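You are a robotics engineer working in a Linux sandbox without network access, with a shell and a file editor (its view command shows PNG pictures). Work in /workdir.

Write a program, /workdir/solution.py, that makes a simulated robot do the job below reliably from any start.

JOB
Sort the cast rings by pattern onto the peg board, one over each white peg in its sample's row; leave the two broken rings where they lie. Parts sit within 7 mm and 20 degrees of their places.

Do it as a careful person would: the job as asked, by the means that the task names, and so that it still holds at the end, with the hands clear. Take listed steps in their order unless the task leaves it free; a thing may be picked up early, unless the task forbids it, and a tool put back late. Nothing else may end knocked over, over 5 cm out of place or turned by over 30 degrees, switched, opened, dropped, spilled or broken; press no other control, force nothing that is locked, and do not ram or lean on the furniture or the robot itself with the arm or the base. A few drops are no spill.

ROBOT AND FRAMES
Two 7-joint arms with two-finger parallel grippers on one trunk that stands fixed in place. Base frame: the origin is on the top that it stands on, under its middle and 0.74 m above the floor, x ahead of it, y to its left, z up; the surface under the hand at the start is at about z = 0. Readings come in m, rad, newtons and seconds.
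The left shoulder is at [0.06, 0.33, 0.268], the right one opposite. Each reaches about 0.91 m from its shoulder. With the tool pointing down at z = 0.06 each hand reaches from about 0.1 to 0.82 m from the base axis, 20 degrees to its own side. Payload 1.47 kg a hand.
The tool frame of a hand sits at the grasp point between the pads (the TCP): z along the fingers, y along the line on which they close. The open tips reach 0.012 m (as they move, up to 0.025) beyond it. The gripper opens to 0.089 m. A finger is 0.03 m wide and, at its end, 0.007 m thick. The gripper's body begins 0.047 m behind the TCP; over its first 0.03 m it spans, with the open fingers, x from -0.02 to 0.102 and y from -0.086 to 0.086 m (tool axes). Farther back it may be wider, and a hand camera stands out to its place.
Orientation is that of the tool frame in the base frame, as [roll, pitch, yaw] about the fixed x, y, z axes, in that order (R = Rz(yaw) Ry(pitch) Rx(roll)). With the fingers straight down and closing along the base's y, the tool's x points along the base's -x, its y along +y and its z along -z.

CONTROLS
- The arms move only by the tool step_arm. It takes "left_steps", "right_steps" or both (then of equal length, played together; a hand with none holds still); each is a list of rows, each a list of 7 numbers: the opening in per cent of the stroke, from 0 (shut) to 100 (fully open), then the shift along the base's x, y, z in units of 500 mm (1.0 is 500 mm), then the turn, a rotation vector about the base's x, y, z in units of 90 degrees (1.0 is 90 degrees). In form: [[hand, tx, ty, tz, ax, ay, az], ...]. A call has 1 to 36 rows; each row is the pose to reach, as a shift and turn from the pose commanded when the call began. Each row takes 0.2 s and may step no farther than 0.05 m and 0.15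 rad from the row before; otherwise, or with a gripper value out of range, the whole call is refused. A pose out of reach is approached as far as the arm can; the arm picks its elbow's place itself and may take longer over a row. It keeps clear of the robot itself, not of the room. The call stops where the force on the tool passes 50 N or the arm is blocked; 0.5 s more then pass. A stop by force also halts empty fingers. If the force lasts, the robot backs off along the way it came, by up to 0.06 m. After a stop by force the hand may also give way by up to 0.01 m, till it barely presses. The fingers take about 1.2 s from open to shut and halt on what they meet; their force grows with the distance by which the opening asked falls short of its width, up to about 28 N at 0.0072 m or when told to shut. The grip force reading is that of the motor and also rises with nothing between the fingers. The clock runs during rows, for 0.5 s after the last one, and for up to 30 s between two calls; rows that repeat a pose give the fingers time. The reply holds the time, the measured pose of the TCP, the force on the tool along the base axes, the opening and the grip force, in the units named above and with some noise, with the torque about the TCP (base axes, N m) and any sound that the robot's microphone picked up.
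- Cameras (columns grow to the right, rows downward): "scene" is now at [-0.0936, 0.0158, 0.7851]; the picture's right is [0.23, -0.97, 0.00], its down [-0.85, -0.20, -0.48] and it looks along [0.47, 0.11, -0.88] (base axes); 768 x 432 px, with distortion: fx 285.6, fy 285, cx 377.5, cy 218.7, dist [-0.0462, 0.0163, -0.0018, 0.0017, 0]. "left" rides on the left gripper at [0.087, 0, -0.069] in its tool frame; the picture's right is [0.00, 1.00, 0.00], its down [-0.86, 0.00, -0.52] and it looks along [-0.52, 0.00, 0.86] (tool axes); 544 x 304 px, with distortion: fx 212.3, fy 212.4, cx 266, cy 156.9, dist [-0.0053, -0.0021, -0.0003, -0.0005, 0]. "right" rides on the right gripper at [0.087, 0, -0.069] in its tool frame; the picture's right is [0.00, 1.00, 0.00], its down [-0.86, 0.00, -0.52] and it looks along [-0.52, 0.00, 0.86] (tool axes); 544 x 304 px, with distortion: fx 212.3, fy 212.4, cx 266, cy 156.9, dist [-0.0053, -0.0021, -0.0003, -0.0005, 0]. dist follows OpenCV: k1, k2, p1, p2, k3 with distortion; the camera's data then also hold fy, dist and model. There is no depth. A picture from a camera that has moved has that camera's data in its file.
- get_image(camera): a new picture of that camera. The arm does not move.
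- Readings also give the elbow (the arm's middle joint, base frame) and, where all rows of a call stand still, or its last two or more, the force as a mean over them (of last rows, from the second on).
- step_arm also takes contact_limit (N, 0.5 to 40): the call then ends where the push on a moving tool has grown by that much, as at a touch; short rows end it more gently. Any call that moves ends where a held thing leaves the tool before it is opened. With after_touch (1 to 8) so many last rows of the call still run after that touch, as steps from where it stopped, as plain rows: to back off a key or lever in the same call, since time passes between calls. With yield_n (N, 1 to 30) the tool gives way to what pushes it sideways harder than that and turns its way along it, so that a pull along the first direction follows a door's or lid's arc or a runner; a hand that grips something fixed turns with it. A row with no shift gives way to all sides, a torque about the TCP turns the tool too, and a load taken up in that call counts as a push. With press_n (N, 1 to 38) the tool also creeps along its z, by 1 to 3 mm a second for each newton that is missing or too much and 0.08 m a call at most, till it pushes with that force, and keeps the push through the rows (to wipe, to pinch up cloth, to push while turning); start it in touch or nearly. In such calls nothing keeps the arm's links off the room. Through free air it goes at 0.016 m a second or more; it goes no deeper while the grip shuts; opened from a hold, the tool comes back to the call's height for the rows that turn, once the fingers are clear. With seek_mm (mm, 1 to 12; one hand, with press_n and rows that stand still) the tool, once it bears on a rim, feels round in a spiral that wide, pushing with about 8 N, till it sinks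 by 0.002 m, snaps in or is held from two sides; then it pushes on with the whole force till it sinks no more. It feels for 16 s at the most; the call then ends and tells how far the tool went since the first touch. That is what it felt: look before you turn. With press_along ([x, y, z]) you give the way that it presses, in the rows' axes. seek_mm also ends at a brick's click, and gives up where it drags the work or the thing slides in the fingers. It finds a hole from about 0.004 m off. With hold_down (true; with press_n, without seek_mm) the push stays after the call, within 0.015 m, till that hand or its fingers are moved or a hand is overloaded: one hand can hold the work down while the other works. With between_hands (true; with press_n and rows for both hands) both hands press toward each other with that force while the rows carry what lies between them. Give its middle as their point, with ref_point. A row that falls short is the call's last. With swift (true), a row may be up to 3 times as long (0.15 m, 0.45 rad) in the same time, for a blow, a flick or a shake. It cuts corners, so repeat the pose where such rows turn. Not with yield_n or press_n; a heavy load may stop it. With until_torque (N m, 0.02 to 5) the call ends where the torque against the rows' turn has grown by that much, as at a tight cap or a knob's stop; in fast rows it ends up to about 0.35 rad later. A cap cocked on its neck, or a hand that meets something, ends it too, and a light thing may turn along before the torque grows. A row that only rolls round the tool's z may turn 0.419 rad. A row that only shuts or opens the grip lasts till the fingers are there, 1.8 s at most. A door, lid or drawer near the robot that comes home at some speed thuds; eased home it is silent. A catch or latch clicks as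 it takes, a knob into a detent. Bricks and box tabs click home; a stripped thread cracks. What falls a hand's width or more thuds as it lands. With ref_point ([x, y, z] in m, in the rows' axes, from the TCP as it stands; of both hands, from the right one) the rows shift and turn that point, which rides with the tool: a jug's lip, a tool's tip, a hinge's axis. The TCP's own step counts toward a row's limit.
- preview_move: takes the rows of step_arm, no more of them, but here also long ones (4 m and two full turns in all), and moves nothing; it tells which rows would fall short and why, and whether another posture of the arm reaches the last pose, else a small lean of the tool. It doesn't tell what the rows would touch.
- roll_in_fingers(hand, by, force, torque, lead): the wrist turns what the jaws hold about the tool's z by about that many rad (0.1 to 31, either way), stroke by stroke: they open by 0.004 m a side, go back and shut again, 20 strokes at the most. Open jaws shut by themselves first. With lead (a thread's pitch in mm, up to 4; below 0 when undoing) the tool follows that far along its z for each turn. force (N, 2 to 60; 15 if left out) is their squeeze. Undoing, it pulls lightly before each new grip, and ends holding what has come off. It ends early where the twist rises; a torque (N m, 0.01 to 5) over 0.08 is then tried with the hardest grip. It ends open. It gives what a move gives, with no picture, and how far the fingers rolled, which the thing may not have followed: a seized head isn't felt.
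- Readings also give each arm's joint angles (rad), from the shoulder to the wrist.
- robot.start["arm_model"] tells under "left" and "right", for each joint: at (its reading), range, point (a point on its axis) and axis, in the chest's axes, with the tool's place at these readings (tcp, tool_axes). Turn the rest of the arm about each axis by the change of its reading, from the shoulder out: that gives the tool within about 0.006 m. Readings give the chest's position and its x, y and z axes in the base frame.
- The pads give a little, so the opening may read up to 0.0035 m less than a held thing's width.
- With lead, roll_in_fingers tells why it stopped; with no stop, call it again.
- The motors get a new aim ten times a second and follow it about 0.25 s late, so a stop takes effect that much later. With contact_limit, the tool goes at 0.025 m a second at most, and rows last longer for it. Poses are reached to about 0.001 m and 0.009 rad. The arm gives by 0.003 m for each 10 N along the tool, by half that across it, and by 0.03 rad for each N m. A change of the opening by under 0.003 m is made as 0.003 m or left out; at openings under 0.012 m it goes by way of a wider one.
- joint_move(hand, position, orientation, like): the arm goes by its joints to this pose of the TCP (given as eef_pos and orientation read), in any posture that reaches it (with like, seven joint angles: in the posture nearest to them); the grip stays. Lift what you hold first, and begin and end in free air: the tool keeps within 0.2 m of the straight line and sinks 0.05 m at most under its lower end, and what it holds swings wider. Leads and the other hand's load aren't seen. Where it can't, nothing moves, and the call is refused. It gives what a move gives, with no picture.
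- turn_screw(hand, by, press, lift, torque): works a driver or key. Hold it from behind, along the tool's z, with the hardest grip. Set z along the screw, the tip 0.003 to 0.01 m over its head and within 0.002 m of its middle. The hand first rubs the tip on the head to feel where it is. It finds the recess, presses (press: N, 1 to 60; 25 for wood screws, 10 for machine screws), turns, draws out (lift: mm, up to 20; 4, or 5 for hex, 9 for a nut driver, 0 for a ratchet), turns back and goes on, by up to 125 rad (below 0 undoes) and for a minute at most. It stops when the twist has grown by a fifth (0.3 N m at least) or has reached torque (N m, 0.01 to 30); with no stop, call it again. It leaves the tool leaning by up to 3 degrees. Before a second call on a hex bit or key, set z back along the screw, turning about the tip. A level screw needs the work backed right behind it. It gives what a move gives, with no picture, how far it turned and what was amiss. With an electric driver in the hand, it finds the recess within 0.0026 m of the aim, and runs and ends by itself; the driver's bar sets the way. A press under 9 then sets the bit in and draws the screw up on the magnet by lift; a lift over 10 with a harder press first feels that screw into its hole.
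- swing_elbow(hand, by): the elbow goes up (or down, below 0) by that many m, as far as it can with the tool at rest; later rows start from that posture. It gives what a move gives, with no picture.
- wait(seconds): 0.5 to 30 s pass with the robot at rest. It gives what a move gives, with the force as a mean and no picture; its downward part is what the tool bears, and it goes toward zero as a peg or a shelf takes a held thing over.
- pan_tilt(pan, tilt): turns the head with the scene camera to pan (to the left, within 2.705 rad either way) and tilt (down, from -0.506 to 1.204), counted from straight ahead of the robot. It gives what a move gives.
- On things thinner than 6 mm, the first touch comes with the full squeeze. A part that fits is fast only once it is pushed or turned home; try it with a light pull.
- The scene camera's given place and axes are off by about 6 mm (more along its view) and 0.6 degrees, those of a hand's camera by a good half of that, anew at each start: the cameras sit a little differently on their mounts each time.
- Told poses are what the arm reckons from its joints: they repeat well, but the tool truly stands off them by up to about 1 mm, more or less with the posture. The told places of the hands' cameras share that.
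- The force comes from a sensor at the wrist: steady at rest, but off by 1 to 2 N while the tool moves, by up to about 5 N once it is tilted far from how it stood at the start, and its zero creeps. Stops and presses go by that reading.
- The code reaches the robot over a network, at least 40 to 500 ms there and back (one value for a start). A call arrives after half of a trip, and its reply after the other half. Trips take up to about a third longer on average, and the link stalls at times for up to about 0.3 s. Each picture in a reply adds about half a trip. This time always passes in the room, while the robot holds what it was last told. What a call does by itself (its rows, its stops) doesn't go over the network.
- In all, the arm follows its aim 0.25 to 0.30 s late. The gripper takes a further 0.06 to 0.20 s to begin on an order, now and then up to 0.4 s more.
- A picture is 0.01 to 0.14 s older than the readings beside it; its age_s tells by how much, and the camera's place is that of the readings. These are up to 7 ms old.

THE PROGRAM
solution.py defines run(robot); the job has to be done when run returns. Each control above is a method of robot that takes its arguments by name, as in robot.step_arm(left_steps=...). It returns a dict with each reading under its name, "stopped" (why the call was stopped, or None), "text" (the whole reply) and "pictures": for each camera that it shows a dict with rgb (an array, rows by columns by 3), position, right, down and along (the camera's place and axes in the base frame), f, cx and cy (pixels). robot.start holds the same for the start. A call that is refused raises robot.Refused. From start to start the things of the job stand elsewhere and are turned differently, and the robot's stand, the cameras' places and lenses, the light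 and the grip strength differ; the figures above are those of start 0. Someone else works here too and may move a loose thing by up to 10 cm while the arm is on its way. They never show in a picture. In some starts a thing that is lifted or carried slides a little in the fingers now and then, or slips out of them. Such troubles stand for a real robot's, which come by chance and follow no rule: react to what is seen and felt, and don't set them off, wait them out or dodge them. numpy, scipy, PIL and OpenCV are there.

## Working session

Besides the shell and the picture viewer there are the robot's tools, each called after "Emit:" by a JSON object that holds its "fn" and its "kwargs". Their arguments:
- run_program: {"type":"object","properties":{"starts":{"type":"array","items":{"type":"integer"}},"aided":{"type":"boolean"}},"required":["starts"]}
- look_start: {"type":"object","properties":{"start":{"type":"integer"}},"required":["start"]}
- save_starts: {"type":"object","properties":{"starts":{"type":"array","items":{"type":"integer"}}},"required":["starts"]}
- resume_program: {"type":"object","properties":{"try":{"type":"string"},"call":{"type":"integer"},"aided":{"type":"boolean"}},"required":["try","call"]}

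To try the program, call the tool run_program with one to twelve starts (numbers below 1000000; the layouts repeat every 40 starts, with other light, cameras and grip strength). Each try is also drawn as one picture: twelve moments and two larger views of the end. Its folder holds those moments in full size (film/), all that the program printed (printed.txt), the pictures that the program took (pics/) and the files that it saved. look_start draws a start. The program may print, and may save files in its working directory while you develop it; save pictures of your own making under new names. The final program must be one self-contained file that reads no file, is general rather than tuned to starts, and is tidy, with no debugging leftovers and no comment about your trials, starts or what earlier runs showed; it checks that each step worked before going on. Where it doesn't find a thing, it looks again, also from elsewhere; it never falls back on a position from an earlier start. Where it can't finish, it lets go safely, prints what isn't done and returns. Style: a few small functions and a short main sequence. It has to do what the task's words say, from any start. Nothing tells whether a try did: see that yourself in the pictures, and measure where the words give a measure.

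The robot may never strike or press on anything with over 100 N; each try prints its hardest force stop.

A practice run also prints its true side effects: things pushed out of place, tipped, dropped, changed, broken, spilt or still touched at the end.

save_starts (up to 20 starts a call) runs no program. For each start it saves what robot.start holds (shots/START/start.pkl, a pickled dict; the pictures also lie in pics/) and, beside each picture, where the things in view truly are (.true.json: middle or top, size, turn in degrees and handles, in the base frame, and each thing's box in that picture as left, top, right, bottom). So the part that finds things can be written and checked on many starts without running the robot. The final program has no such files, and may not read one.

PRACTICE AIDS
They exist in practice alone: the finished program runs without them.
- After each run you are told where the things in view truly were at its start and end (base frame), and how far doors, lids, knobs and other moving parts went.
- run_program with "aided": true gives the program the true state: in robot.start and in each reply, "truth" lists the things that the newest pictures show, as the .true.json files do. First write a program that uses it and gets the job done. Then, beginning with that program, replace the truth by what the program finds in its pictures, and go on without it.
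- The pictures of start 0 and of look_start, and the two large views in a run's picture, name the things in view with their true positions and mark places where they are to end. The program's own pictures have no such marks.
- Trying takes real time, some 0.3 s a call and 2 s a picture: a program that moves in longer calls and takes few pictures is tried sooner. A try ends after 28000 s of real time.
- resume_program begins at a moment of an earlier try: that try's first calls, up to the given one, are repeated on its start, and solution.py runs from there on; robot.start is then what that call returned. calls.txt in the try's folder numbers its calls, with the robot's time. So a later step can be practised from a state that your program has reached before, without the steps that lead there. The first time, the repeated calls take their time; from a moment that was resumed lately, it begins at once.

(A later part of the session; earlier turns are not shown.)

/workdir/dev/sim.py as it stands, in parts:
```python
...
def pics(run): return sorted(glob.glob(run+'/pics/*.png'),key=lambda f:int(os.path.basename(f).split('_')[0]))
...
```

```bash
cd /workdir && cat src/30_rings.py src/40_arm.py
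```

```text
# ---------------------------------------------------------------- the rings

# Each pattern from head to tail, in mm: outer radii and half widths.
HOLE = 9.45
SHAPES = {
    "band": ((11.7, 12.7, 11.5, 12.1, 11.5, 12.1, 11.5, 12.1, 11.5), (2.9, 2.4, 2.4, 2.4, 2.5)),
    "signet": ((12.4, 12.7, 11.9, 11.4, 11.4, 11.4, 11.4, 11.4, 11.4), (4.7, 2.1, 1.2, 1.25, 1.25)),
    "ribbed": ((12.0, 12.0, 12.2, 11.9, 11.5, 11.2, 11.2, 11.2, 11.2), (6.0, 3.5, 2.0, 1.85, 1.85)),
    "oval": ((12.5, 13.0, 12.5, 12.0, 11.9, 11.8, 11.8, 11.8, 11.8), (8.3, 7.0, 4.9, 4.25, 4.0)),
    "broken": ((11.5, 11.5, 11.4, 11.3, 11.3, 11.3, 11.3, 11.3, 11.3), (6.5, 4.4, 2.2, 2.0, 1.5))}


@dataclass(eq=False)
class Ring:
    place: np.ndarray                               # on the surface, under its middle
    head: float = 0.0                               # where its wide part points
    kind: str = None
    peg: tuple = None
    fits: dict = None                               # likeness and pose for each pattern

    def pose(self):
        return np.append(self.place, self.head)


@functools.cache
def rim_template(kind):
    """Points on and beside the bright upper rim of a ring lying with its head along x, and their shades."""
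    angle, radius = (a.ravel() for a in np.meshgrid(np.radians(np.arange(-180, 180, 7.5)), np.arange(8, 16, 0.6)))
    x, y = radius * np.cos(angle), radius * np.sin(angle)
    outer, z = (np.interp(np.abs(angle), np.linspace(0, np.pi, len(table)), table) for table in SHAPES[kind])
    inside = np.minimum(radius - HOLE, outer - radius)
    near = inside > -1.5
    if kind == "signet":
        nub = np.minimum(1.6 - np.abs(y), 1.3 - np.abs(x - 13.6))
        z, inside, near = np.where(nub > inside, 1.6, z), np.maximum(inside, nub), near | (nub > -1.5)
    if kind == "broken":
        inside = np.minimum(inside, (2.4 - np.abs(angle)) * radius)
    head, *_, tail = SHAPES[kind][1]
    tilt = Rotation.from_euler("y", np.arctan((tail - head) / 22))
    points = tilt.apply(np.column_stack([x, y, z])) + (0, 0, (head + tail) / 2)
    shades = np.clip(0.5 + inside[near] / 1.2, 0, 1)
    return points[near] / 1000, (shades - shades.mean()) / shades.std()


def likeness(views, kind, poses):
    """How well (-1 to 1) the pictures show this kind of ring at each pose (x, y, z, head)."""
    points, shades = rim_template(kind)
    points = points @ turn(-poses[:, 3]) + poses[:, None, :3]
    seen = np.array([view.sample(view.red, points) for view in views])
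    shared = ((seen - seen.mean(2, keepdims=True)) / (seen.std(2, keepdims=True) + 1)).min(0)   # glints differ
    return shared @ shades / len(shades) / (shared.std(1) + 0.01)


def climb(score, start, steps, rounds=8):
    """The best value of a score near a start, and where it is, by ever finer steps."""
    moves = np.array(list(itertools.product(*[(-s, 0, s) if s else (0,) for s in steps])))
    for k in range(rounds):
        tries = start + moves * 0.7 ** k
        values = score(tries)
        start = tries[values.argmax()]
    return values.max(), start


def match(views, kind, place, reach=0.006):
    """The likeness and pose of the best fit of this kind of ring near a place."""
    score = functools.partial(likeness, views, kind)
    shifts = np.arange(-reach, reach + 1e-4, 0.0015)
    tries = np.array(list(itertools.product(shifts, shifts, [0], np.radians(np.arange(0, 360, 45))))) + (*place, 0)
    _, pose = climb(score, tries[score(tries).argmax()], (0.0007, 0.0007, 0, 0.2), 4)
    starts = pose + np.outer(np.radians(np.arange(0, 360, 45)), (0, 0, 0, 1))
    return max((climb(score, start, (0.0007, 0.0007, 0, 0.15)) for start in starts), key=lambda fit: fit[0])


def loop_share(view, places, kind):
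    """What share of a circle round each place on the board shows a bright rim."""
    angles = np.linspace(0, 2 * np.pi, 24, endpoint=False)
    circles = turn(angles)[:, None, :, 0] * np.arange(0.01, 0.0126, 0.0005)[:, None]
    shades = view.sample(view.red, places[:, None, None] + circles + 0.002 * SHAPES[kind][1][2] * UP).max(2)
    dark, light = np.percentile(view.sample(view.red, places[:, None, None] + lattice(*[np.arange(-0.02, 0.021, 0.002)] * 2, 0)), (30, 97), (1, 2))
    return (shades > (dark + 0.3 * (light - dark))[:, None]).mean(1)


# ---------------------------------------------------------------- the arms

# Rods (link, from, to, radius) that wrap the right arm standing upright, measured from its shoulder.
ARM_RODS = (
    (0, (0, 0, 0), (0, 0.09, 0), 0.055),
    (1, (0, 0.09, 0), (0, 0.09, 0.08), 0.055), (1, (0, 0.09, 0.08), (0, 0, 0.18), 0.055),
    (2, (0, 0, 0.2), (0.052, 0, 0.293), 0.058), (2, (0.052, 0, 0.293), (0.052, -0.06, 0.293), 0.06),
    (3, (0.052, -0.06, 0.293), (-0.025, -0.06, 0.35), 0.06), (3, (-0.025, -0.06, 0.35), (-0.025, 0, 0.44), 0.058),
    (4, (-0.025, 0, 0.44), (-0.025, 0, 0.52), 0.056), (4, (-0.025, 0, 0.52), (-0.025, -0.055, 0.635), 0.05),
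    (5, (-0.025, 0, 0.635), (-0.101, 0, 0.635), 0.055), (5, (-0.101, 0, 0.635), (-0.101, 0, 0.73), 0.052))
# Rods (from, to, radius) that wrap the half open hand, in tool axes; mirrored in y.
HAND_RODS = (
    ((0.011, 0.0215, 0.021), (-0.011, 0.0215, 0.021), 0.005), ((0.01, 0.0215, 0.013), (0.01, 0.025, -0.02), 0.007),
    ((-0.01, 0.0215, 0.013), (-0.01, 0.025, -0.02), 0.007), ((0, 0.033, -0.028), (0, 0.06, -0.06), 0.023),
    ((0, 0.025, -0.075), (0, 0.02, -0.1), 0.034), ((0, 0, -0.11), (0, 0, -0.15), 0.048),
    (CAMERA, CAMERA, 0.028), (CAMERA, (0.03, 0, -0.13), 0.018))


def hand_beads(opening):
    """Spheres that wrap the hand, in tool axes."""
    half = np.vstack([beads(*rod) for rod in HAND_RODS])
    half[:, 1:3] += np.outer(np.clip(half[:, 2] / 0.04 + 1.5, 0, 1), (0.028, -0.012)) * (opening == WIDE)
    return np.vstack([half, half * (1, -1, 1, 1)])


class Arm:
    """One arm with its elbow kept upright: kinematics, clearance and moves."""

    def __init__(self, robot, side, world):
        self.robot, self.side, self.world = robot, side, world
        self.mirror = -1 if side == "left" else 1
        self.mount = np.zeros(6)
        self.opening = 100
        model = robot.start["arm_model"][side]
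        self.limits = np.array(model["range"])
        self.pivots = np.array(model["point"]) + robot.start["chest position"]
        self.axles = np.array(model["axis"]) / np.linalg.norm(model["axis"], axis=1, keepdims=True)
        turns, shifts = (m[0] for m in self.links(-np.array([model["at"]])))
        self.pivots = np.einsum("lij,lj->li", turns, self.pivots) + shifts
        self.axles = np.einsum("lij,lj->li", turns, self.axles)
        self.tcp = turns[6] @ (np.array(model["tcp"]) + robot.start["chest position"]) + shifts[6]
        self.tool = turns[6] @ np.array(model["tool_axes"]).T
        self.base = self.pivots[0] * (1, 1, 0)
        flip = np.array([1, self.mirror, 1])
        rods = [(link, beads(self.pivots[0] + a * flip, self.pivots[0] + b * flip, r)) for link, a, b, r in ARM_RODS]
        self.bead_link = np.concatenate([[link] * len(b) for link, b in rods] + [[6] * len(hand_beads(OPEN))])
        self.beads = {opening: np.vstack([b for _, b in rods] + [hand_beads(opening) @ block_diag(self.tool.T, 1) + (*self.tcp, 0)])
                      for opening in (OPEN, WIDE)}
        self.rest = self.base + (0.32, 0, 0.2), pointing(self.mirror * -2.0)
        self.rest_posture = self.solve(self.rest[0][None], self.rest[1][None])[0][0]
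        self.note(robot.start, settled=False)

    def links(self, postures):
        """Each link's turn and shift away from the upright posture."""
        rotation, shift, turns, shifts = np.eye(3), np.zeros(3), [], []
        for pivot, axle, angles in zip(self.pivots, self.axles, postures.T):
            step = Rotation.from_rotvec(angles[:, None] * axle).as_matrix()
            shift = shift + (rotation @ (pivot - step @ pivot)[..., None])[..., 0]
            rotation = rotation @ step
            turns.append(rotation)
            shifts.append(shift)
        return np.stack(turns, 1), np.stack(shifts, 1)

    def pose_of(self, posture):
        turns, shifts = self.links(posture[None])
        return turns[0, 6] @ self.tcp + shifts[0, 6], turns[0, 6] @ self.tool

    def solve(self, positions, rotations):
        """Postures for these tool poses, and which of them are in reach."""
        wrist = positions - 0.2 * rotations[:, :, 2] - self.base
        bearing = np.arctan2(wrist[:, 1], wrist[:, 0])
        postures = np.tile([0, 0, 0, 2.4, 0, 0.8, 0], (len(positions), 1))
        postures[:, 0] = self.mirror * bearing
        postures[:, 6] = self.mirror * wrap(bearing - np.arctan2(rotations[:, 1, 0], rotations[:, 0, 0]))
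        moving = [0, 1, 3, 4, 5, 6]
        for _ in range(10):
            turns, shifts = self.links(postures)
            tcp = turns[:, 6] @ self.tcp + shifts[:, 6]
            twist = Rotation.from_matrix(rotations @ (turns[:, 6] @ self.tool).transpose(0, 2, 1)).as_rotvec()
            error = np.hstack([positions - tcp, twist])
            axles = np.einsum("nlij,lj->nli", turns, self.axles)
            levers = tcp[:, None] - np.einsum("nlij,lj->nli", turns, self.pivots) - shifts
            slopes = np.concatenate([np.cross(axles, levers), axles], 2)[:, moving]
            step = np.linalg.solve(slopes @ slopes.transpose(0, 2, 1) + 1e-6 * np.eye(6), slopes @ error[..., None])[..., 0]
            postures[:, moving] += step / np.maximum(1, np.abs(step).max(1, keepdims=True) / 0.5)
        postures[:, 6] = wrap(postures[:, 6])
        within = ((postures > self.limits[:, 0] + 0.08) & (postures < self.limits[:, 1] - 0.08)).all(1)
        return postures, within & (np.abs(error).max(1) < 1e-3) & (postures[:, 5] > 0.2)

    def spheres(self, postures, opening=OPEN):
        """The middles, in each posture, and the radii of the spheres that wrap the arm."""
        turns, shifts = (m[:, self.bead_link] for m in self.links(postures))
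        return np.einsum("nbij,bj->nbi", turns, self.beads[opening][:, :3]) + shifts, self.beads[opening][:, 3]

    def clearance(self, postures, ring=None, opening=OPEN):
        """The least gap, in each posture, to the room, the robot itself and the rings."""
        middles, radii = self.spheres(postures, opening)
        outer, inner = self.bead_link >= 5, self.bead_link <= 1
        gaps = self.world.gaps(middles[:, ~inner], self, ring) - radii[~inner]
        walls = self.world.room.gaps(middles[:, inner]) - radii[inner]
        own = np.linalg.norm(middles[:, outer, None] - middles[:, None, inner], axis=3) - radii[outer, None] - radii[inner]
        return np.min([gaps.min(1), walls.min(1), own.min((1, 2)) - 0.015], 0)

    def feasible(self, positions, rotations, ring=None, opening=OPEN):
        postures, good = self.solve(positions, rotations)
        if good.any():
            good[good] = self.clearance(postures[good], ring, opening) > 0
        return postures, good

    def route(self, start, goal):
        """The shortest chain of clear straight joint moves between two postures, or None."""
        hubs = [(self.base + turn(self.mirror * a) @ (0.32, 0, 0.13), pointing(self.mirror * a)) for a in (0, 0.5, 1)]
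        spots = hubs + [(p + shift, r) for p, r in map(self.pose_of, (start, goal))
                        for shift in (0.02 * UP, 0.07 * UP, (hubs[1][0] - p) / 2)]
        stops, good = self.solve(*map(np.array, zip(*spots)))
        stops = [start, goal] + [np.append(stop[:6], end[6]) for stop in stops[good] for end in (start, goal)]
        lengths = cdist(stops, stops, "chebyshev") + cdist(np.array(stops)[:, :6], np.array(stops)[:, :6]) + 0.5
        least, clear = min(0.009, *self.clearance(np.array([start, goal]))) - 0.003, set()
        while True:
            before, chain = dijkstra(lengths, indices=1, return_predecessors=True)[1], [0]
            while chain[-1] > 1 or len(chain) == 1:
                chain.append(before[chain[-1]])
            if chain[-1] < 0:
                return None
            for a, b in set(zip(chain, chain[1:])) - clear:
                way = np.linspace(stops[a], stops[b], int(np.abs(stops[b] - stops[a]).max() / 0.03) + 3)
                if self.clearance(way).min() <= least:
                    lengths[a, b] = lengths[b, a] = np.inf
                    break
                clear.add((a, b))
            else:
                return [stops[i] for i in chain[1:]]

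    def note(self, reply, settled=True):
        self.measured = np.array(reply[f"{self.side}_eef_pos"])
        self.posture = np.array(reply[f"{self.side}_joint angles"])
        self.width = reply[f"{self.side}_grip_width"]
        if not settled:
            self.position = self.measured
            self.rotation = Rotation.from_euler("xyz", reply[f"{self.side}_orientation"]).as_matrix()

    def swing(self, posture, pose=None, splits=1):
        """One straight joint move; in halves where the robot refuses it whole."""
        position, rotation = pose or self.pose_of(posture)
        try:
            reply = self.robot.joint_move(hand=self.side, position=position.tolist(), like=posture.tolist(),
                                          orientation=Rotation.from_matrix(rotation).as_euler("xyz").tolist())
        except self.robot.Refused as refusal:
            print("DBG refused", self.side, self.posture, posture, position, refusal)
            if not splits:
                raise NoWay(f"a move was refused: {refusal}") from None
            self.swing((self.posture + posture) / 2, None, splits - 1)
            return self.swing(posture, pose, splits - 1)
        self.position, self.rotation = position, rotation
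        self.note(reply, settled=not reply["stopped"])
        if np.abs(self.posture - posture).max() > 0.15: print("DBG posture off", self.posture, posture)
        if reply["stopped"]:
            print("DBG swing stop", self.measured, self.width)
            raise Trouble(reply["stopped"])

    def travel(self, position, rotation):
        """Go to a pose through free air, with the other arm at its rest."""
        other = self.world.other(self)
        if np.linalg.norm(other.position - other.rest[0]) > 0.01:
            other.travel(*other.rest)
        if np.allclose(self.position, position) and np.allclose(self.rotation, rotation):
            return
        goal, good = self.feasible(position[None], rotation[None])
        way = self.route(self.posture, goal[0]) if good[0] else None
        if way is None:
            raise NoWay("there is no clear way")
        for posture in way[:-1]:
            self.swing(posture)
        self.swing(goal[0], (position, rotation))

    def rows(self, position, rotation, stride):
        shift = position - self.position
        twist = Rotation.from_matrix(rotation @ self.rotation.T).as_rotvec()
        count = int(np.clip(max(np.linalg.norm(shift) / stride, np.linalg.norm(twist) / 0.1), 0, 35)) + 1
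        rows = [[self.opening, *shift / 0.5 * k, *twist / (np.pi / 2) * k] for k in np.linspace(0, 1, count + 1)[1:]]
        return {f"{self.side}_steps": np.array(rows).tolist()}

    def slide(self, position, rotation=None, touch=None):
        """Go straight to a pose; with touch (N), stop at a contact and tell whether there was one."""
        rotation = self.rotation if rotation is None else rotation
        guard = {"contact_limit": touch} if touch else {}
        reply = self.robot.step_arm(**self.rows(position, rotation, 0.003 if touch else 0.02), **guard)
        self.position, self.rotation = position, rotation
        short = np.linalg.norm(reply[f"{self.side}_eef_pos"] - position) > 0.004
        self.note(reply, settled=not (reply["stopped"] or short))
        if reply["stopped"]: print("DBG stop", reply["stopped"][:90], self.measured, self.width)
        touched = bool(touch) and "force on the tool" in (reply["stopped"] or "")
        if (reply["stopped"] or short) and not touched:
            raise Trouble(reply["stopped"] or "the hand fell short")
        return touched

    def grip(self, opening):
        self.opening = opening
        self.note(self.robot.step_arm(**{f"{self.side}_steps": [[opening, 0, 0, 0, 0, 0, 0]] * 2}))

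    def holding(self):
        return self.opening == SHUT and 0.017 < self.width < 0.029

    def look(self, pose):
        self.travel(*pose)
        return View(self.robot.get_image(camera=self.side)["pictures"][self.side], self.mount)
```

```bash
cd /workdir && cat src/50_world.py src/60_job.py
```

```text
# ---------------------------------------------------------------- the workplace

class World:
    """What is known of the room, the board and the rings, and the two arms that work there."""

    def __init__(self, robot):
        self.robot = robot
        self.room = self.board = self.scene_error = None
        self.rings, self.setbacks = [], []
        self.arms = [Arm(robot, side, self) for side in ("left", "right")]

    def gaps(self, points, arm, ring=None):
        """Distance from each point to all but this arm: at work on a ring, or else well above rings and pegs."""
        low, high = (0, BOARD_TOP) if ring else (0.02, BOARD_TOP + PEG_HEIGHT + 0.005)
        beside = self.board.outside(points) - (0.002 if ring else 0.008)
        gaps = np.min([self.room.gaps(points), points[..., 2] - low, np.maximum(beside, points[..., 2] - high)], 0)
        other = self.other(arm)
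        middles, radii = other.spheres(other.rest_posture[None])
        spheres = [np.column_stack([middles[0], radii + 0.02])] + [beads(*rod) for rod in MAST]
        spheres += [np.linspace((*a.base[:2], 0.057, 0.0855), (*a.base[:2], 0.2, 0.0855), 8) for a in self.arms]
        if ring:
            spheres += [(*peg, PEG_RADIUS + 0.001) for peg in self.board.at(np.vstack([*PEGS, SAMPLES]), 0.011)]
            spheres += [(*near.place + 0.007 * UP, 0.0135) for near in self.rings if near is not ring]
        spheres = np.vstack(spheres)
        return np.minimum(gaps, (cdist(points.reshape(-1, 3), spheres[:, :3]) - spheres[:, 3]).min(1).reshape(gaps.shape))

    def other(self, arm):
        return self.arms[arm is self.arms[0]]

    def arms_for(self, place):
        return sorted(self.arms, key=lambda arm: np.linalg.norm(arm.base - place))


def vantages(world, place, distance, sides, avoid):
    """Arms and tool poses that show a place from above, one for each side (a tangent), the handiest first."""
    scales = (1, 1.25, 0.6 if distance > 0.2 else 1.6)
    stances = (0, -0.2), (-0.3, -0.2), (-0.3, -0.5), (0.3, -0.2), (0.5, -0.15)      # lean, and tangent from the fingers
    heading, scale, lean, slant = np.array([(h, scale, *stance) for h in np.arange(0, 6.2, np.pi / 8)
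                                            for scale in scales for stance in stances]).T
    rotations = pointing(heading, lean)
    for arm in world.arms_for(place):
        cost, poses = 4 * np.abs(np.log(scale)) + 2 * np.abs(lean) + np.abs(lean - slant - 0.2), []
        if avoid is not None:
            cost += 2 * np.cos(heading - avoid) ** 2
        for side in sides:
            sight = (rotations @ (0, side, 1) + rotations[..., 0] * slant[:, None]) * (distance * scale[:, None])
            poses.append(place - sight - rotations @ CAMERA)
            postures, good = arm.feasible(poses[-1], rotations)
            good &= world.gaps(place - sight * np.linspace(0.3, 1, 8)[:, None, None], arm).min(0) > 0.008
            cost += np.where(good, 0.2 * np.abs(postures - arm.posture).max(1), np.inf)
        for best in np.argsort(cost)[:min(4, np.isfinite(cost).sum())]:
            yield arm, [(positions[best], rotations[best]) for positions in poses]


def look_at(world, place, distance, sides=(0.0,), avoid=None):
    """Pictures of a place from about this distance; none where no camera gets there."""
    for arm, poses in vantages(world, place, distance, sides, avoid):
        with contextlib.suppress(NoWay):
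            return [arm.look(pose) for pose in poses]
    return []


def sight_board(world):
    """With the arms at rest, find the board roughly; also gives the scene picture."""
    for pan in (0.0, 0.3, -0.3):
        world.robot.pan_tilt(pan=pan, tilt=1.1)
        view = View(world.robot.get_image(camera="scene")["pictures"]["scene"], hand=False)
        board = spot_board(view)
        if board:
            return board, view
    raise Trouble("the board is not in sight")


def board_views(arm):
    """Pictures of the pegs from several sides."""
    board, views = arm.world.board, []
    for heading, offset in itertools.product((np.pi, arm.mirror * np.pi / 2, 0), (0.06, -0.06)):
        with contextlib.suppress(NoWay):
            views.append(arm.look((board.at((-0.02, offset), 0.13), pointing(board.pose[2] + heading))))
    return views


def prepare(world):
    """Clear the view, find the board, map the room and calibrate the hand cameras on the pegs."""
    for arm in world.arms:
        arm.grip(OPEN)
        arm.swing(arm.rest_posture, arm.rest)
    rough, scene = sight_board(world)
    world.board = rough
    world.room = Room([View(world.robot.start["pictures"]["scene"], hand=False), scene], rough)
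    shots, poses = [], []
    for arm in world.arms:
        views = board_views(arm)
        world.board, arm.mount = fit_board(views, world.board, arm.mount, calibrate=True)
        shots, poses = shots + views, poses + [world.board.pose]
    world.board = Board(np.mean(poses, 0))
    world.scene_error = rough.pose - world.board.pose
    print("DBG scene error", world.scene_error)
    return shots


def refind_board(world):
    """Measure the board anew, in case it has been moved, and take the rings on its pegs along."""
    for arm in world.arms:
        arm.travel(*arm.rest)
    world.board = Board(sight_board(world)[0].pose - world.scene_error)
    print("DBG scene board", world.board.pose)
    arm = world.arms_for(world.board.at((0, 0)))[0]
    views = board_views(arm)
    with contextlib.suppress(Trouble):
        world.board = fit_board(views, world.board, arm.mount, calibrate=False)[0]
    for ring in world.rings:
        if ring.peg:
            ring.place, ring.head = world.board.at(PEGS[ring.peg]), world.board.pose[2] + np.pi
    return views


def identify(world, ring):
    """Compare a ring with each pattern from close by; forget it if none is there."""
    views, avoid, score = [], None, 0
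    for _ in range(2):
        close_up = functools.partial(look_at, world, ring.place + 0.006 * UP, 0.115, avoid=avoid)
        views += close_up((-0.37, 0.37)) or close_up((0.0,)) or close_up((0.6,)) or close_up((-0.6,))
        if not views:
            break
        ring.fits = {kind: match(views, kind, ring.place) for kind in SHAPES}
        ring.kind, second = sorted(SHAPES, key=lambda kind: -ring.fits[kind][0])[:2]
        score, pose = ring.fits[ring.kind]
        print("DBG identify", ring.place, ring.kind, round(score, 2), second, round(score - ring.fits[second][0], 2), pose)
        ring.place, ring.head = pose[:3], pose[3]
        if score > 0.82 and score - ring.fits[second][0] > 0.05:
            break
        avoid = np.arctan2(views[0].axes[1, 1], views[0].axes[1, 0])
    for view in views:
        world.room.add(view)
    if score < 0.7:
        world.rings.remove(ring)


def allot(world):
    """Settle close calls between patterns by their numbers: five of each, and two broken rings."""
    loose, slots = [ring for ring in world.rings if not ring.peg], list(KINDS) * 5 + ["broken"] * 2
    for ring in world.rings:
        if ring.peg and ring.kind in slots:
            slots.remove(ring.kind)
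    scores = np.array([[ring.fits[kind][0] for kind in slots] for ring in loose]).reshape(len(loose), len(slots))
    scores[scores < np.reshape([ring.fits[ring.kind][0] for ring in loose], (-1, 1)) - 0.06] = 0
    for i, j in zip(*linear_sum_assignment(-scores)):
        if scores[i, j]:
            if slots[j] != loose[i].kind: print("DBG allot", loose[i].place, loose[i].kind, slots[j])
            pose = loose[i].fits[slots[j]][1]
            loose[i].kind, loose[i].place, loose[i].head = slots[j], pose[:3], pose[3]


def sweep(world, origin, views):
    """These pictures and then new ones, outwards from a place, till all of the top is seen twice over."""
    yield from views
    for reach in (1.2, 0.5):
        spots = lattice(np.arange(0.04, 0.72, 0.04), np.arange(-0.48, 0.52, 0.04), 0).reshape(-1, 3)
        spots = spots[np.argsort(np.linalg.norm(spots - origin, axis=1))]
        spots = spots[(world.board.outside(spots) > 0.01) & (world.gaps(spots + 0.08 * UP, world.arms[0]) > 0.01)]
        while True:
            for view in views:
                spots = spots[~view.covers(spots, reach)]
            if not len(spots):
                break
            views, spots = look_at(world, spots[0], 0.26), spots[1:]
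            print("DBG sweep", reach, len(spots), len(world.rings))
            yield from views


def take_stock(world, origin, views=()):
    """Search until all whole rings are known, and tell what each new one is."""
    def identify_new():
        new = [ring for ring in world.rings if ring.kind is None]
        if new:
            world.room.measure()
        for ring in sorted(new, key=lambda ring: np.arctan2(ring.place[1], ring.place[0] - 0.3)):
            identify(world, ring)
        if new:
            world.room.measure()
            allot(world)

    for view in sweep(world, origin, views):
        world.room.add(view)
        for place in find_specks(view, world.board):
            if all(np.linalg.norm((ring.place - place)[:2]) > 0.018 for ring in world.rings):
                world.rings.append(Ring(place * (1, 1, 0)))
        if len(world.rings) >= 22:
            identify_new()
            if sum(ring.kind in KINDS for ring in world.rings) >= 20:
                return
    identify_new()


# ---------------------------------------------------------------- the job

def grasp_poses(place, headings, leans):
    """Tool poses with the fingertips, or their lower corners, just above the surface beside a ring."""
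    rotations = pointing(headings, leans)
    tips = np.multiply.outer(np.sign(leans), (0.012, 0, 0)) + TIP * UP
    lift = np.multiply.outer(0.001 + 0.003 * np.abs(np.sin(leans)), UP)
    return place + lift - (rotations @ tips[..., None])[..., 0], rotations


def rise(place, rotations):
    """The shift from a grasp at this place back to the height for moving on; slanted if the hand leans."""
    return max(HOVER - place[2], 0.03) * (UP - rotations[..., 2] * (1.6, 1.6, 0))


def peek(headings):
    """The shift from above a peg to where the camera sees both it and the held ring."""
    return turn(headings) @ (-0.025, 0.0215, 0)


def workable(arm, spot, headings, leans, ring, opening=OPEN):
    """Postures on arriving above a spot, and whether the hand can go down to it from there."""
    positions, rotations = grasp_poses(spot.place, headings, leans)
    back = rise(spot.place, rotations)
    postures, good = arm.feasible(positions + back, rotations)
    if spot.peg and spot is not ring:
        postures, clear = arm.feasible(positions + back + peek(headings), rotations)
        good &= clear
    for part in (0, 0.3):
        good &= arm.feasible(positions + 0.002 * UP + part * back, rotations, ring, opening)[1]
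    return postures, good


def plans(world, ring, targets, awkward):
    """Ways (arm, turn from the head, lean, opening, target) to carry a ring to a target, the easiest first."""
    twists, leans = np.radians(np.arange(0, 360, 15)), 0.0
    if awkward:
        x, y, _ = ring.place - world.arms_for(ring.place)[0].base
        twists = np.arctan2(y, x) - ring.head + np.radians(np.arange(0, 360, 7.5))
        leans = 0, 0.2, -0.2, 0.4, -0.4, 0.55, -0.55, -0.8
    twists, leans = (a.ravel() for a in np.meshgrid(twists, leans))
    askew = np.abs(np.sin(4 * twists)) + np.abs(np.sin(twists)) / 4 if ring.kind == "band" else 2 * np.abs(np.sin(twists))
    costs = askew + 4 * np.abs(leans)
    for opening, arm in itertools.product((OPEN, WIDE) if awkward else (OPEN,), world.arms_for(ring.place)):
        above, good = workable(arm, ring, ring.head + twists, leans, ring, opening)
        ways = [way for way in np.argsort(costs) if good[way] and (awkward or askew[way] < 0.6)][:8]
        found = []
        for target in targets if ways else []:
            over, good = workable(arm, target, target.head + twists[ways], leans[ways], ring)
            efforts = costs[ways] + 0.1 * np.abs(over - above[ways]).max(1) + 3 * np.linalg.norm(target.place - ring.place)
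            found += [(efforts[i], ways[i], over[i], target) for i in np.flatnonzero(good)]
        for _, way, end, target in sorted(found, key=lambda plan: plan[0])[:5]:
            if arm.route(above[way], end):
                yield arm, twists[way], leans[way], opening, target


def free_pegs(world, ring):
    """The ring as it would sit on each free peg of its row, facing the robot like the samples."""
    pegs = [(KINDS.index(ring.kind), col) for col in range(5)]
    return [Ring(world.board.at(PEGS[peg]), world.board.pose[2] + np.pi, ring.kind, peg)
            for peg in pegs if all(other.peg != peg for other in world.rings if other is not ring)]


def open_ground(world, ring):
    """The ring as it would lie at nearby places with room all round."""
    spots = lattice(np.arange(0.12, 0.5, 0.03), np.arange(-0.36, 0.37, 0.03), 0).reshape(-1, 3)
    roomy = (world.gaps(spots + 0.04 * UP, world.arms[0], ring) > 0.036) & (world.board.outside(spots) > 0.04)
    roomy &= cdist(spots, [arm.base for arm in world.arms]).min(1) > 0.24
    roomy &= np.linalg.norm(spots - ring.place, axis=1) > 0.04
    spots = spots[roomy][np.argsort(np.linalg.norm(spots[roomy] - ring.place, axis=1))]
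    return [Ring(spot, ring.head + twist, ring.kind) for spot in spots[:12] for twist in (0, 0.7, -0.7)]


def take(arm, ring, twist, lean, opening):
    """Pick a ring up, after a last look at it."""
    position, rotation = grasp_poses(ring.place, ring.head + twist, lean)
    back = rise(ring.place, rotation)
    view = arm.look((position + back, rotation))
    score, pose = climb(functools.partial(likeness, [view], ring.kind), ring.pose(), (0.0007, 0.0007, 0, 0))
    print("DBG take", arm.side, ring.kind, ring.place, round(np.degrees(twist)), lean, opening, "score", round(score, 2), (pose[:2] - ring.place[:2]) * 1000)
    arm.world.rings.remove(ring)
    if score < 0.55:
        raise Trouble("the ring is no longer where it was")
    position += pose[:3] - ring.place
    if opening != arm.opening:
        arm.grip(opening)
    arm.slide(position + 0.4 * back)
    if arm.slide(position, touch=3) and arm.measured[2] > position[2] + 0.002:
        raise Trouble("something is under the fingers")
    arm.grip(SHUT)
    if not arm.holding():
        raise Trouble(f"the fingers missed the ring {arm.width}")
    arm.slide(position + back)
    if not arm.holding():
        raise Trouble("the ring slipped out")


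def aim(arm, target, twist):
    """The shift that brings the held ring over its peg, from a look at both."""
    position, rotation = grasp_poses(target.place, target.head + twist, 0.0)
    aside, board = rise(target.place, rotation) + peek(target.head + twist), arm.world.board
    view = arm.look((position + aside, rotation))
    held = target.pose() + (*aside, 0)
    score, pose = climb(functools.partial(likeness, [view], target.kind), held, (0.001, 0.001, 0, 0.1))
    mark = peg_marks(view, board).get(target.peg)
    if mark is None:
        raise Trouble("the peg is not where it was")
    peg = board.at(PEGS[target.peg], 0.0085)
    shift = np.append(least_squares(lambda xy: view.project(peg + (*xy, 0)) - mark, np.zeros(2)).x, 0)
    print("DBG held", target.peg, round(score, 2), (pose - held) * (1000, 1000, 1000, 57), "peg", shift * 1000, "w", arm.width)
    if np.linalg.norm(shift) > 0.005:
        raise Trouble("the peg is not where it was")
    return shift


def put(arm, target, twist, lean):
    """Carry the held ring to its target, lower it, let go and rise."""
    if target.peg:
        target.place = target.place + aim(arm, target, twist)
    position, rotation = grasp_poses(target.place, target.head + twist, lean)
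    back = rise(target.place, rotation)
    (arm.slide if target.peg else arm.travel)(position + back, rotation)
    if arm.holding() and arm.slide(position, touch=3) and arm.measured[2] > position[2] + 0.014:
        arm.slide(position + back)
        raise Trouble("the ring met something on its way down")
    print("DBG put", (arm.measured - position) * 1000)
    if not arm.holding():
        raise Trouble("the ring slipped out")
    arm.grip(LOOSE)
    arm.slide(position + back)
    arm.grip(OPEN)
    arm.world.rings.append(target)


def carry(world, ring, targets, awkward=False):
    """Move a ring to one of the targets and return that one; None if there is no way."""
    for arm, twist, lean, opening, target in plans(world, ring, targets, awkward):
        try:
            take(arm, ring, twist, lean, opening)
        except NoWay:
            continue
        try:
            put(arm, target, twist, lean)
        except Trouble:
            if arm.holding():
                put(arm, Ring(ring.place, ring.head), twist, lean)
            raise
        return target
    return None


def check_pegs(world, rings):
    """See that these rings sit on their pegs; forget those that do not."""
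    known = len(world.rings)
    while rings:
        views = look_at(world, rings[0].place + 0.006 * UP, 0.16)
        shown = [ring for ring in rings if ring is rings[0] or views and views[0].covers(ring.place[None], 0.42)[0]]
        for ring in shown if views else []:
            score, pose = match(views, ring.kind, ring.place, 0.003)
            print("DBG seated", ring.peg, round(score, 2), (pose[:2] - ring.place[:2]) * 1000, np.degrees(wrap(pose[3] - ring.head)).round())
            if score < 0.5:
                world.rings.remove(ring)
        rings = [ring for ring in rings if ring not in shown]
    if len(world.rings) < known:
        raise Trouble("a ring is not on its peg")


def setbacks(world, ring):
    """How often something went wrong with a ring lying at this place."""
    return sum(np.linalg.norm(place - ring.place) < 0.015 for place in world.setbacks)


def sort_ring(world, ring):
    """Bring a ring to a peg of its row or, where it is awkward to take, first to open ground."""
    placed = setbacks(world, ring) < 2 and carry(world, ring, free_pegs(world, ring))
    if placed:
        return check_pegs(world, [placed])
    moved = carry(world, ring, open_ground(world, ring), awkward=True)
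    if not moved:
        raise NoWay("no hand gets at the ring")
    identify(world, moved)
    if moved not in world.rings:
        raise Trouble("the ring is not where it was set down")
    allot(world)


def withdraw(arm):
    """Set down whatever is still held, open the fingers and lift them clear."""
    if arm.holding():
        arm.slide(arm.position * (1, 1, 0) + (TIP + 0.002) * UP, touch=3)
    if arm.opening != OPEN:
        arm.grip(OPEN)
    if arm.position[2] < HOVER + TIP - 0.008:
        arm.slide(arm.position * (1, 1, 0) + (HOVER + TIP) * UP)


def recover(world):
    """After a mishap: clear the hand, measure the board anew and look for what has gone astray."""
    busy = max(world.arms, key=lambda arm: np.linalg.norm(arm.position - arm.rest[0]))
    origin = busy.position * (1, 1, 0)
    withdraw(busy)
    take_stock(world, origin, refind_board(world))


def next_ring(world):
    loose = [ring for ring in world.rings if ring.kind in KINDS and not ring.peg and setbacks(world, ring) < 4]
    return min(loose, key=lambda ring: (setbacks(world, ring), KINDS.index(ring.kind)), default=None)


def sort_all(world):
    """Sort ring after ring, and end with a look at all the pegs."""
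    astray = False
    for _ in range(50):
        ring = None
        try:
            if astray:
                astray = False
                recover(world)
            ring = next_ring(world)
            if ring is None:
                return check_pegs(world, [ring for ring in world.rings if ring.peg])
            sort_ring(world, ring)
        except Trouble as trouble:
            print(f"Looking again: {trouble}.")
            world.setbacks += [ring.place] if ring else []
            astray = not ring or ring not in world.rings or not isinstance(trouble, NoWay)


def run(robot):
    np.set_printoptions(precision=4, suppress=True, linewidth=200) # DBG
    world = World(robot)
    try:
        views = prepare(world)
        take_stock(world, world.board.at((0, 0)), views)
        sort_all(world)
        for arm in world.arms:
            arm.travel(*arm.rest)
    except Trouble as trouble:
        print(f"Stopped: {trouble}.")
    for kind in KINDS:
        done = sum(ring.kind == kind and ring.peg is not None for ring in world.rings)
        print(f"{kind}: {done} of 5 rings on their pegs" + ("" if done == 5 else " - not done"))
```

```bash
cd /workdir && cat dev/b.py; echo ------; cat dev/a.py; echo ------; cat dev/sim.py; echo -----; cat dev/lib.py; echo ----; cat dev/build.sh dev/prelude.py; ls runs; ls
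```

```text
from sim import *
import itertools
def outline(width,lean):
    ups=np.linspace(0.01,0.11,12); up=np.array([np.cos(lean),0,np.sin(lean)])
    edge=[(0,y,0.002) for y in np.linspace(-0.2,0.2,24)]+[u*up+(0,s*width/2,0.002) for s in (1,-1) for u in ups]
    inward=[up]*24+[(0,-s,0) for s in (1,-1) for u in ups]
    return np.array(edge),np.array(inward)
ims=[]
for st in (0,1,3,4,6,7):
    run=f'runs/014_start{st}'; v=S.View(load([f for f in pics(run) if 'scene' in f][1]),hand=False); B=S.spot_board(v)
    def score(poses):
        out=[]
        for p in poses:
            e,i=outline(p[3],p[4]); R=S.turn(p[2])
            a,b=(v.sample(v.red,(e+k*i)@R.T+(p[0],p[1],0)) for k in (0.003,-0.003))
            out.append((a-b).mean())
        return np.array(out)
    tries=np.array(list(itertools.product(B.pose[0]+np.arange(0.1,0.17,0.005),B.pose[1]+np.arange(0,0.1,0.01),np.radians([-4,-2,0,2,4]),[0.42],[np.pi/3])))
    s,p=S.climb(score,tries[score(tries).argmax()],(0.002,0.003,0.01,0.003,0.04))
    print(st,round(s),p[:2]-B.pose[:2],np.degrees(p[[2,4]]),p[3])
    up=np.array([np.cos(p[4]),0,np.sin(p[4])]); c=np.array([(0,-.5,0),(0,.5,0),(0,.5,0),(0,-.5,0)])*p[3]+np.outer([0,0,0.297,0.297],up)
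    im=np.ascontiguousarray(v.rgb.astype(np.uint8)[...,::-1]); cv2.polylines(im,[v.project(c@S.turn(p[2]).T+(p[0],p[1],0)).round().astype(np.int32)],True,(0,0,255))
    ims.append(cv2.resize(im[40:240,260:560],None,fx=1.5,fy=1.5))
cv2.imwrite('/tmp/m.png',np.vstack([np.hstack(ims[:3]),np.hstack(ims[3:])]))
------
from sim import *
extra={4:[(0.142,0.398,-81,'band')]}
for a in sys.argv[1:]:
  st=int(a.split('start')[-1]); w=world(st,'runs/'+a if 'start' in a else None); print('==',a,len(w.rings))
  w.rings+=[S.Ring(np.array([x,y,0]),np.radians(h),k) for x,y,h,k in extra.get(st,[])]
  todo=[r for r in w.rings if r.kind!='broken']
  for rnd in range(2):
   for ring in list(todo):
    t=time.time(); tag='direct'
    def first(targets,awk):
        for pl in S.plans(w,ring,targets,awk):
            arm,tw,lean,op,tg=pl
            p,R=S.grasp_poses(ring.place,ring.head+tw,lean); q=arm.solve((p+S.rise(ring.place,R))[None],R[None])[0][0]
            if arm.route(arm.rest_posture,q): return pl
    plan=first(S.free_pegs(w,ring),False)
    if plan is None: plan=first(S.open_ground(w,ring),True); tag='reloc'
    v=[next(S.vantages(w,ring.place+(0,0,0.006),0.115,s,None),None) is not None for s in ((-0.37,0.37),)]
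    if not v[0]: v+=[next(S.vantages(w,ring.place+(0,0,0.006),0.115,(s,),None),None) is not None for s in (0,0.6,-0.6)]
    if plan is None:
        if rnd: print('NONE',ring.kind,ring.place,v)
        continue
    arm,tw,lean,op,tg=plan; todo.remove(ring); w.rings.remove(ring)
    if tag=='reloc' and (abs(lean)>0.3 or op>40) or not v[0]: print(rnd,tag,ring.kind,ring.place,arm.side,round(np.degrees(tw)),lean,op,tg.peg or tg.place,v,round(time.time()-t,1))
------
# kinematic stand-in for planner tests
from lib import *
import re
from scipy.spatial.transform import Rotation
class Bot:
    Refused=KeyError
    def __init__(s,i): s.start=mock(i).start; s.n=0; s.dist=0
    def reply(s,a,q):
        p,R=a.pose_of(q)
        return {f'{a.side}_eef_pos':p,f'{a.side}_joint angles':q,f'{a.side}_grip_width':0.022,f'{a.side}_orientation':Rotation.from_matrix(R).as_euler('xyz'),'stopped':None}
    def joint_move(s,hand,position,like,orientation):
        a=s.w.arms[hand=='right']; s.n+=1; s.dist+=np.abs(a.posture-like).max()
        return s.reply(a,np.array(like))
def pics(run): return sorted(glob.glob(run+'/pics/*.png'),key=lambda f:int(os.path.basename(f).split('_')[0]))
def world(i,run=None,n=22):
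    b=Bot(i%40); w=S.World(b); b.w=w
    th={tuple(t['centre']):t for f in glob.glob(f'/workdir/shots/{i%40}/pics/*.true.json') for t in json.load(open(f))['things']}
    w.rings=[S.Ring(np.array([*c[:2],0]),np.radians(t['yaw']),t['name'].split()[1]) for c,t in th.items()]
    if run:
        log=open(run+'/debug.txt').read(); fs=pics(run)
        w.board=S.Board(np.array(re.search(r'DBG board \[(.*?)\]',log).group(1).split(),float))
        w.room=S.Room([S.View(load(f),hand=False) for f in fs if 'scene' in f][:2],w.board)
        for f in fs[4:n]: w.room.add(S.View(load(f)))
        w.room.measure()
        for m in re.finditer(r'DBG identify \[.*?\] (\w+) (0\.[789]\d?) .*\[(.*?)\]',log[:log.index('DBG take')]):
            p=np.array(m.group(3).split(),float)
            if all(np.linalg.norm(r.place-p[:3])>0.015 for r in w.rings): w.rings.append(S.Ring(p[:3],p[3],m.group(1)))
    else:
        v=S.View(b.start['pictures']['scene'],hand=False); w.board=S.spot_board(v); w.room=S.Room([v],w.board)
    for a in w.arms:
        a.swing(a.rest_posture,a.rest)
    return w
-----
import glob, pickle, json, sys, time, types, os
sys.path.insert(0,'/workdir/dev')
import numpy as np, cv2
np.set_printoptions(precision=3,suppress=True,linewidth=200)
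S=types.ModuleType('S'); sys.modules['S']=S
exec(compile(''.join(open(f).read() for f in sorted(glob.glob('/workdir/src/*.py'))),'all_src','exec'),S.__dict__)
from geo import load
def mock(i):
    return types.SimpleNamespace(start=pickle.load(open(f'/workdir/shots/{i}/start.pkl','rb')))
----
#!/bin/bash
cd /workdir; cat src/*.py dev/prelude.py "$@" > solution.py; python -c "import ast;ast.parse(open('solution.py').read())"

import builtins, time as _t
_log = []
def print(*a):
    line = " ".join(str(x) for x in a)
    with open("debug.txt", "a") as f: f.write(line + "\n")
    if not line.startswith("DBG"): builtins.print(line[:200])
002_start1
003_start0
004_start0
005_start0
006_start0
007_start5
008_start5
009_start5
010_start5
011_start0
011_start16
011_start9
012_start5
013_start1
013_start2
013_start3
014_start0
014_start1
014_start3
014_start4
014_start6
014_start7
015_start0
016_start0
017_start0
dev
pics
runs
shots
solution.py
src
start0
```

```bash
cd /workdir && ls runs/014_start6/pics | head -8; cat > /tmp/mm.py <<'E'
import sys; sys.path.insert(0,'/workdir/dev')
from sim import *
ims=[]
for st in (4,6):
    fs=[f for f in pics(f'runs/014_start{st}') if 'scene' in f]
    ims.append(cv2.resize(cv2.imread(fs[1]),None,fx=1.5,fy=1.5))
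cv2.imwrite('/tmp/m.png',np.vstack(ims))
E
python /tmp/mm.py
```

```text
000_left.json
000_left.png
000_right.json
000_right.png
000_scene.json
000_scene.png
008_scene.json
008_scene.png
```

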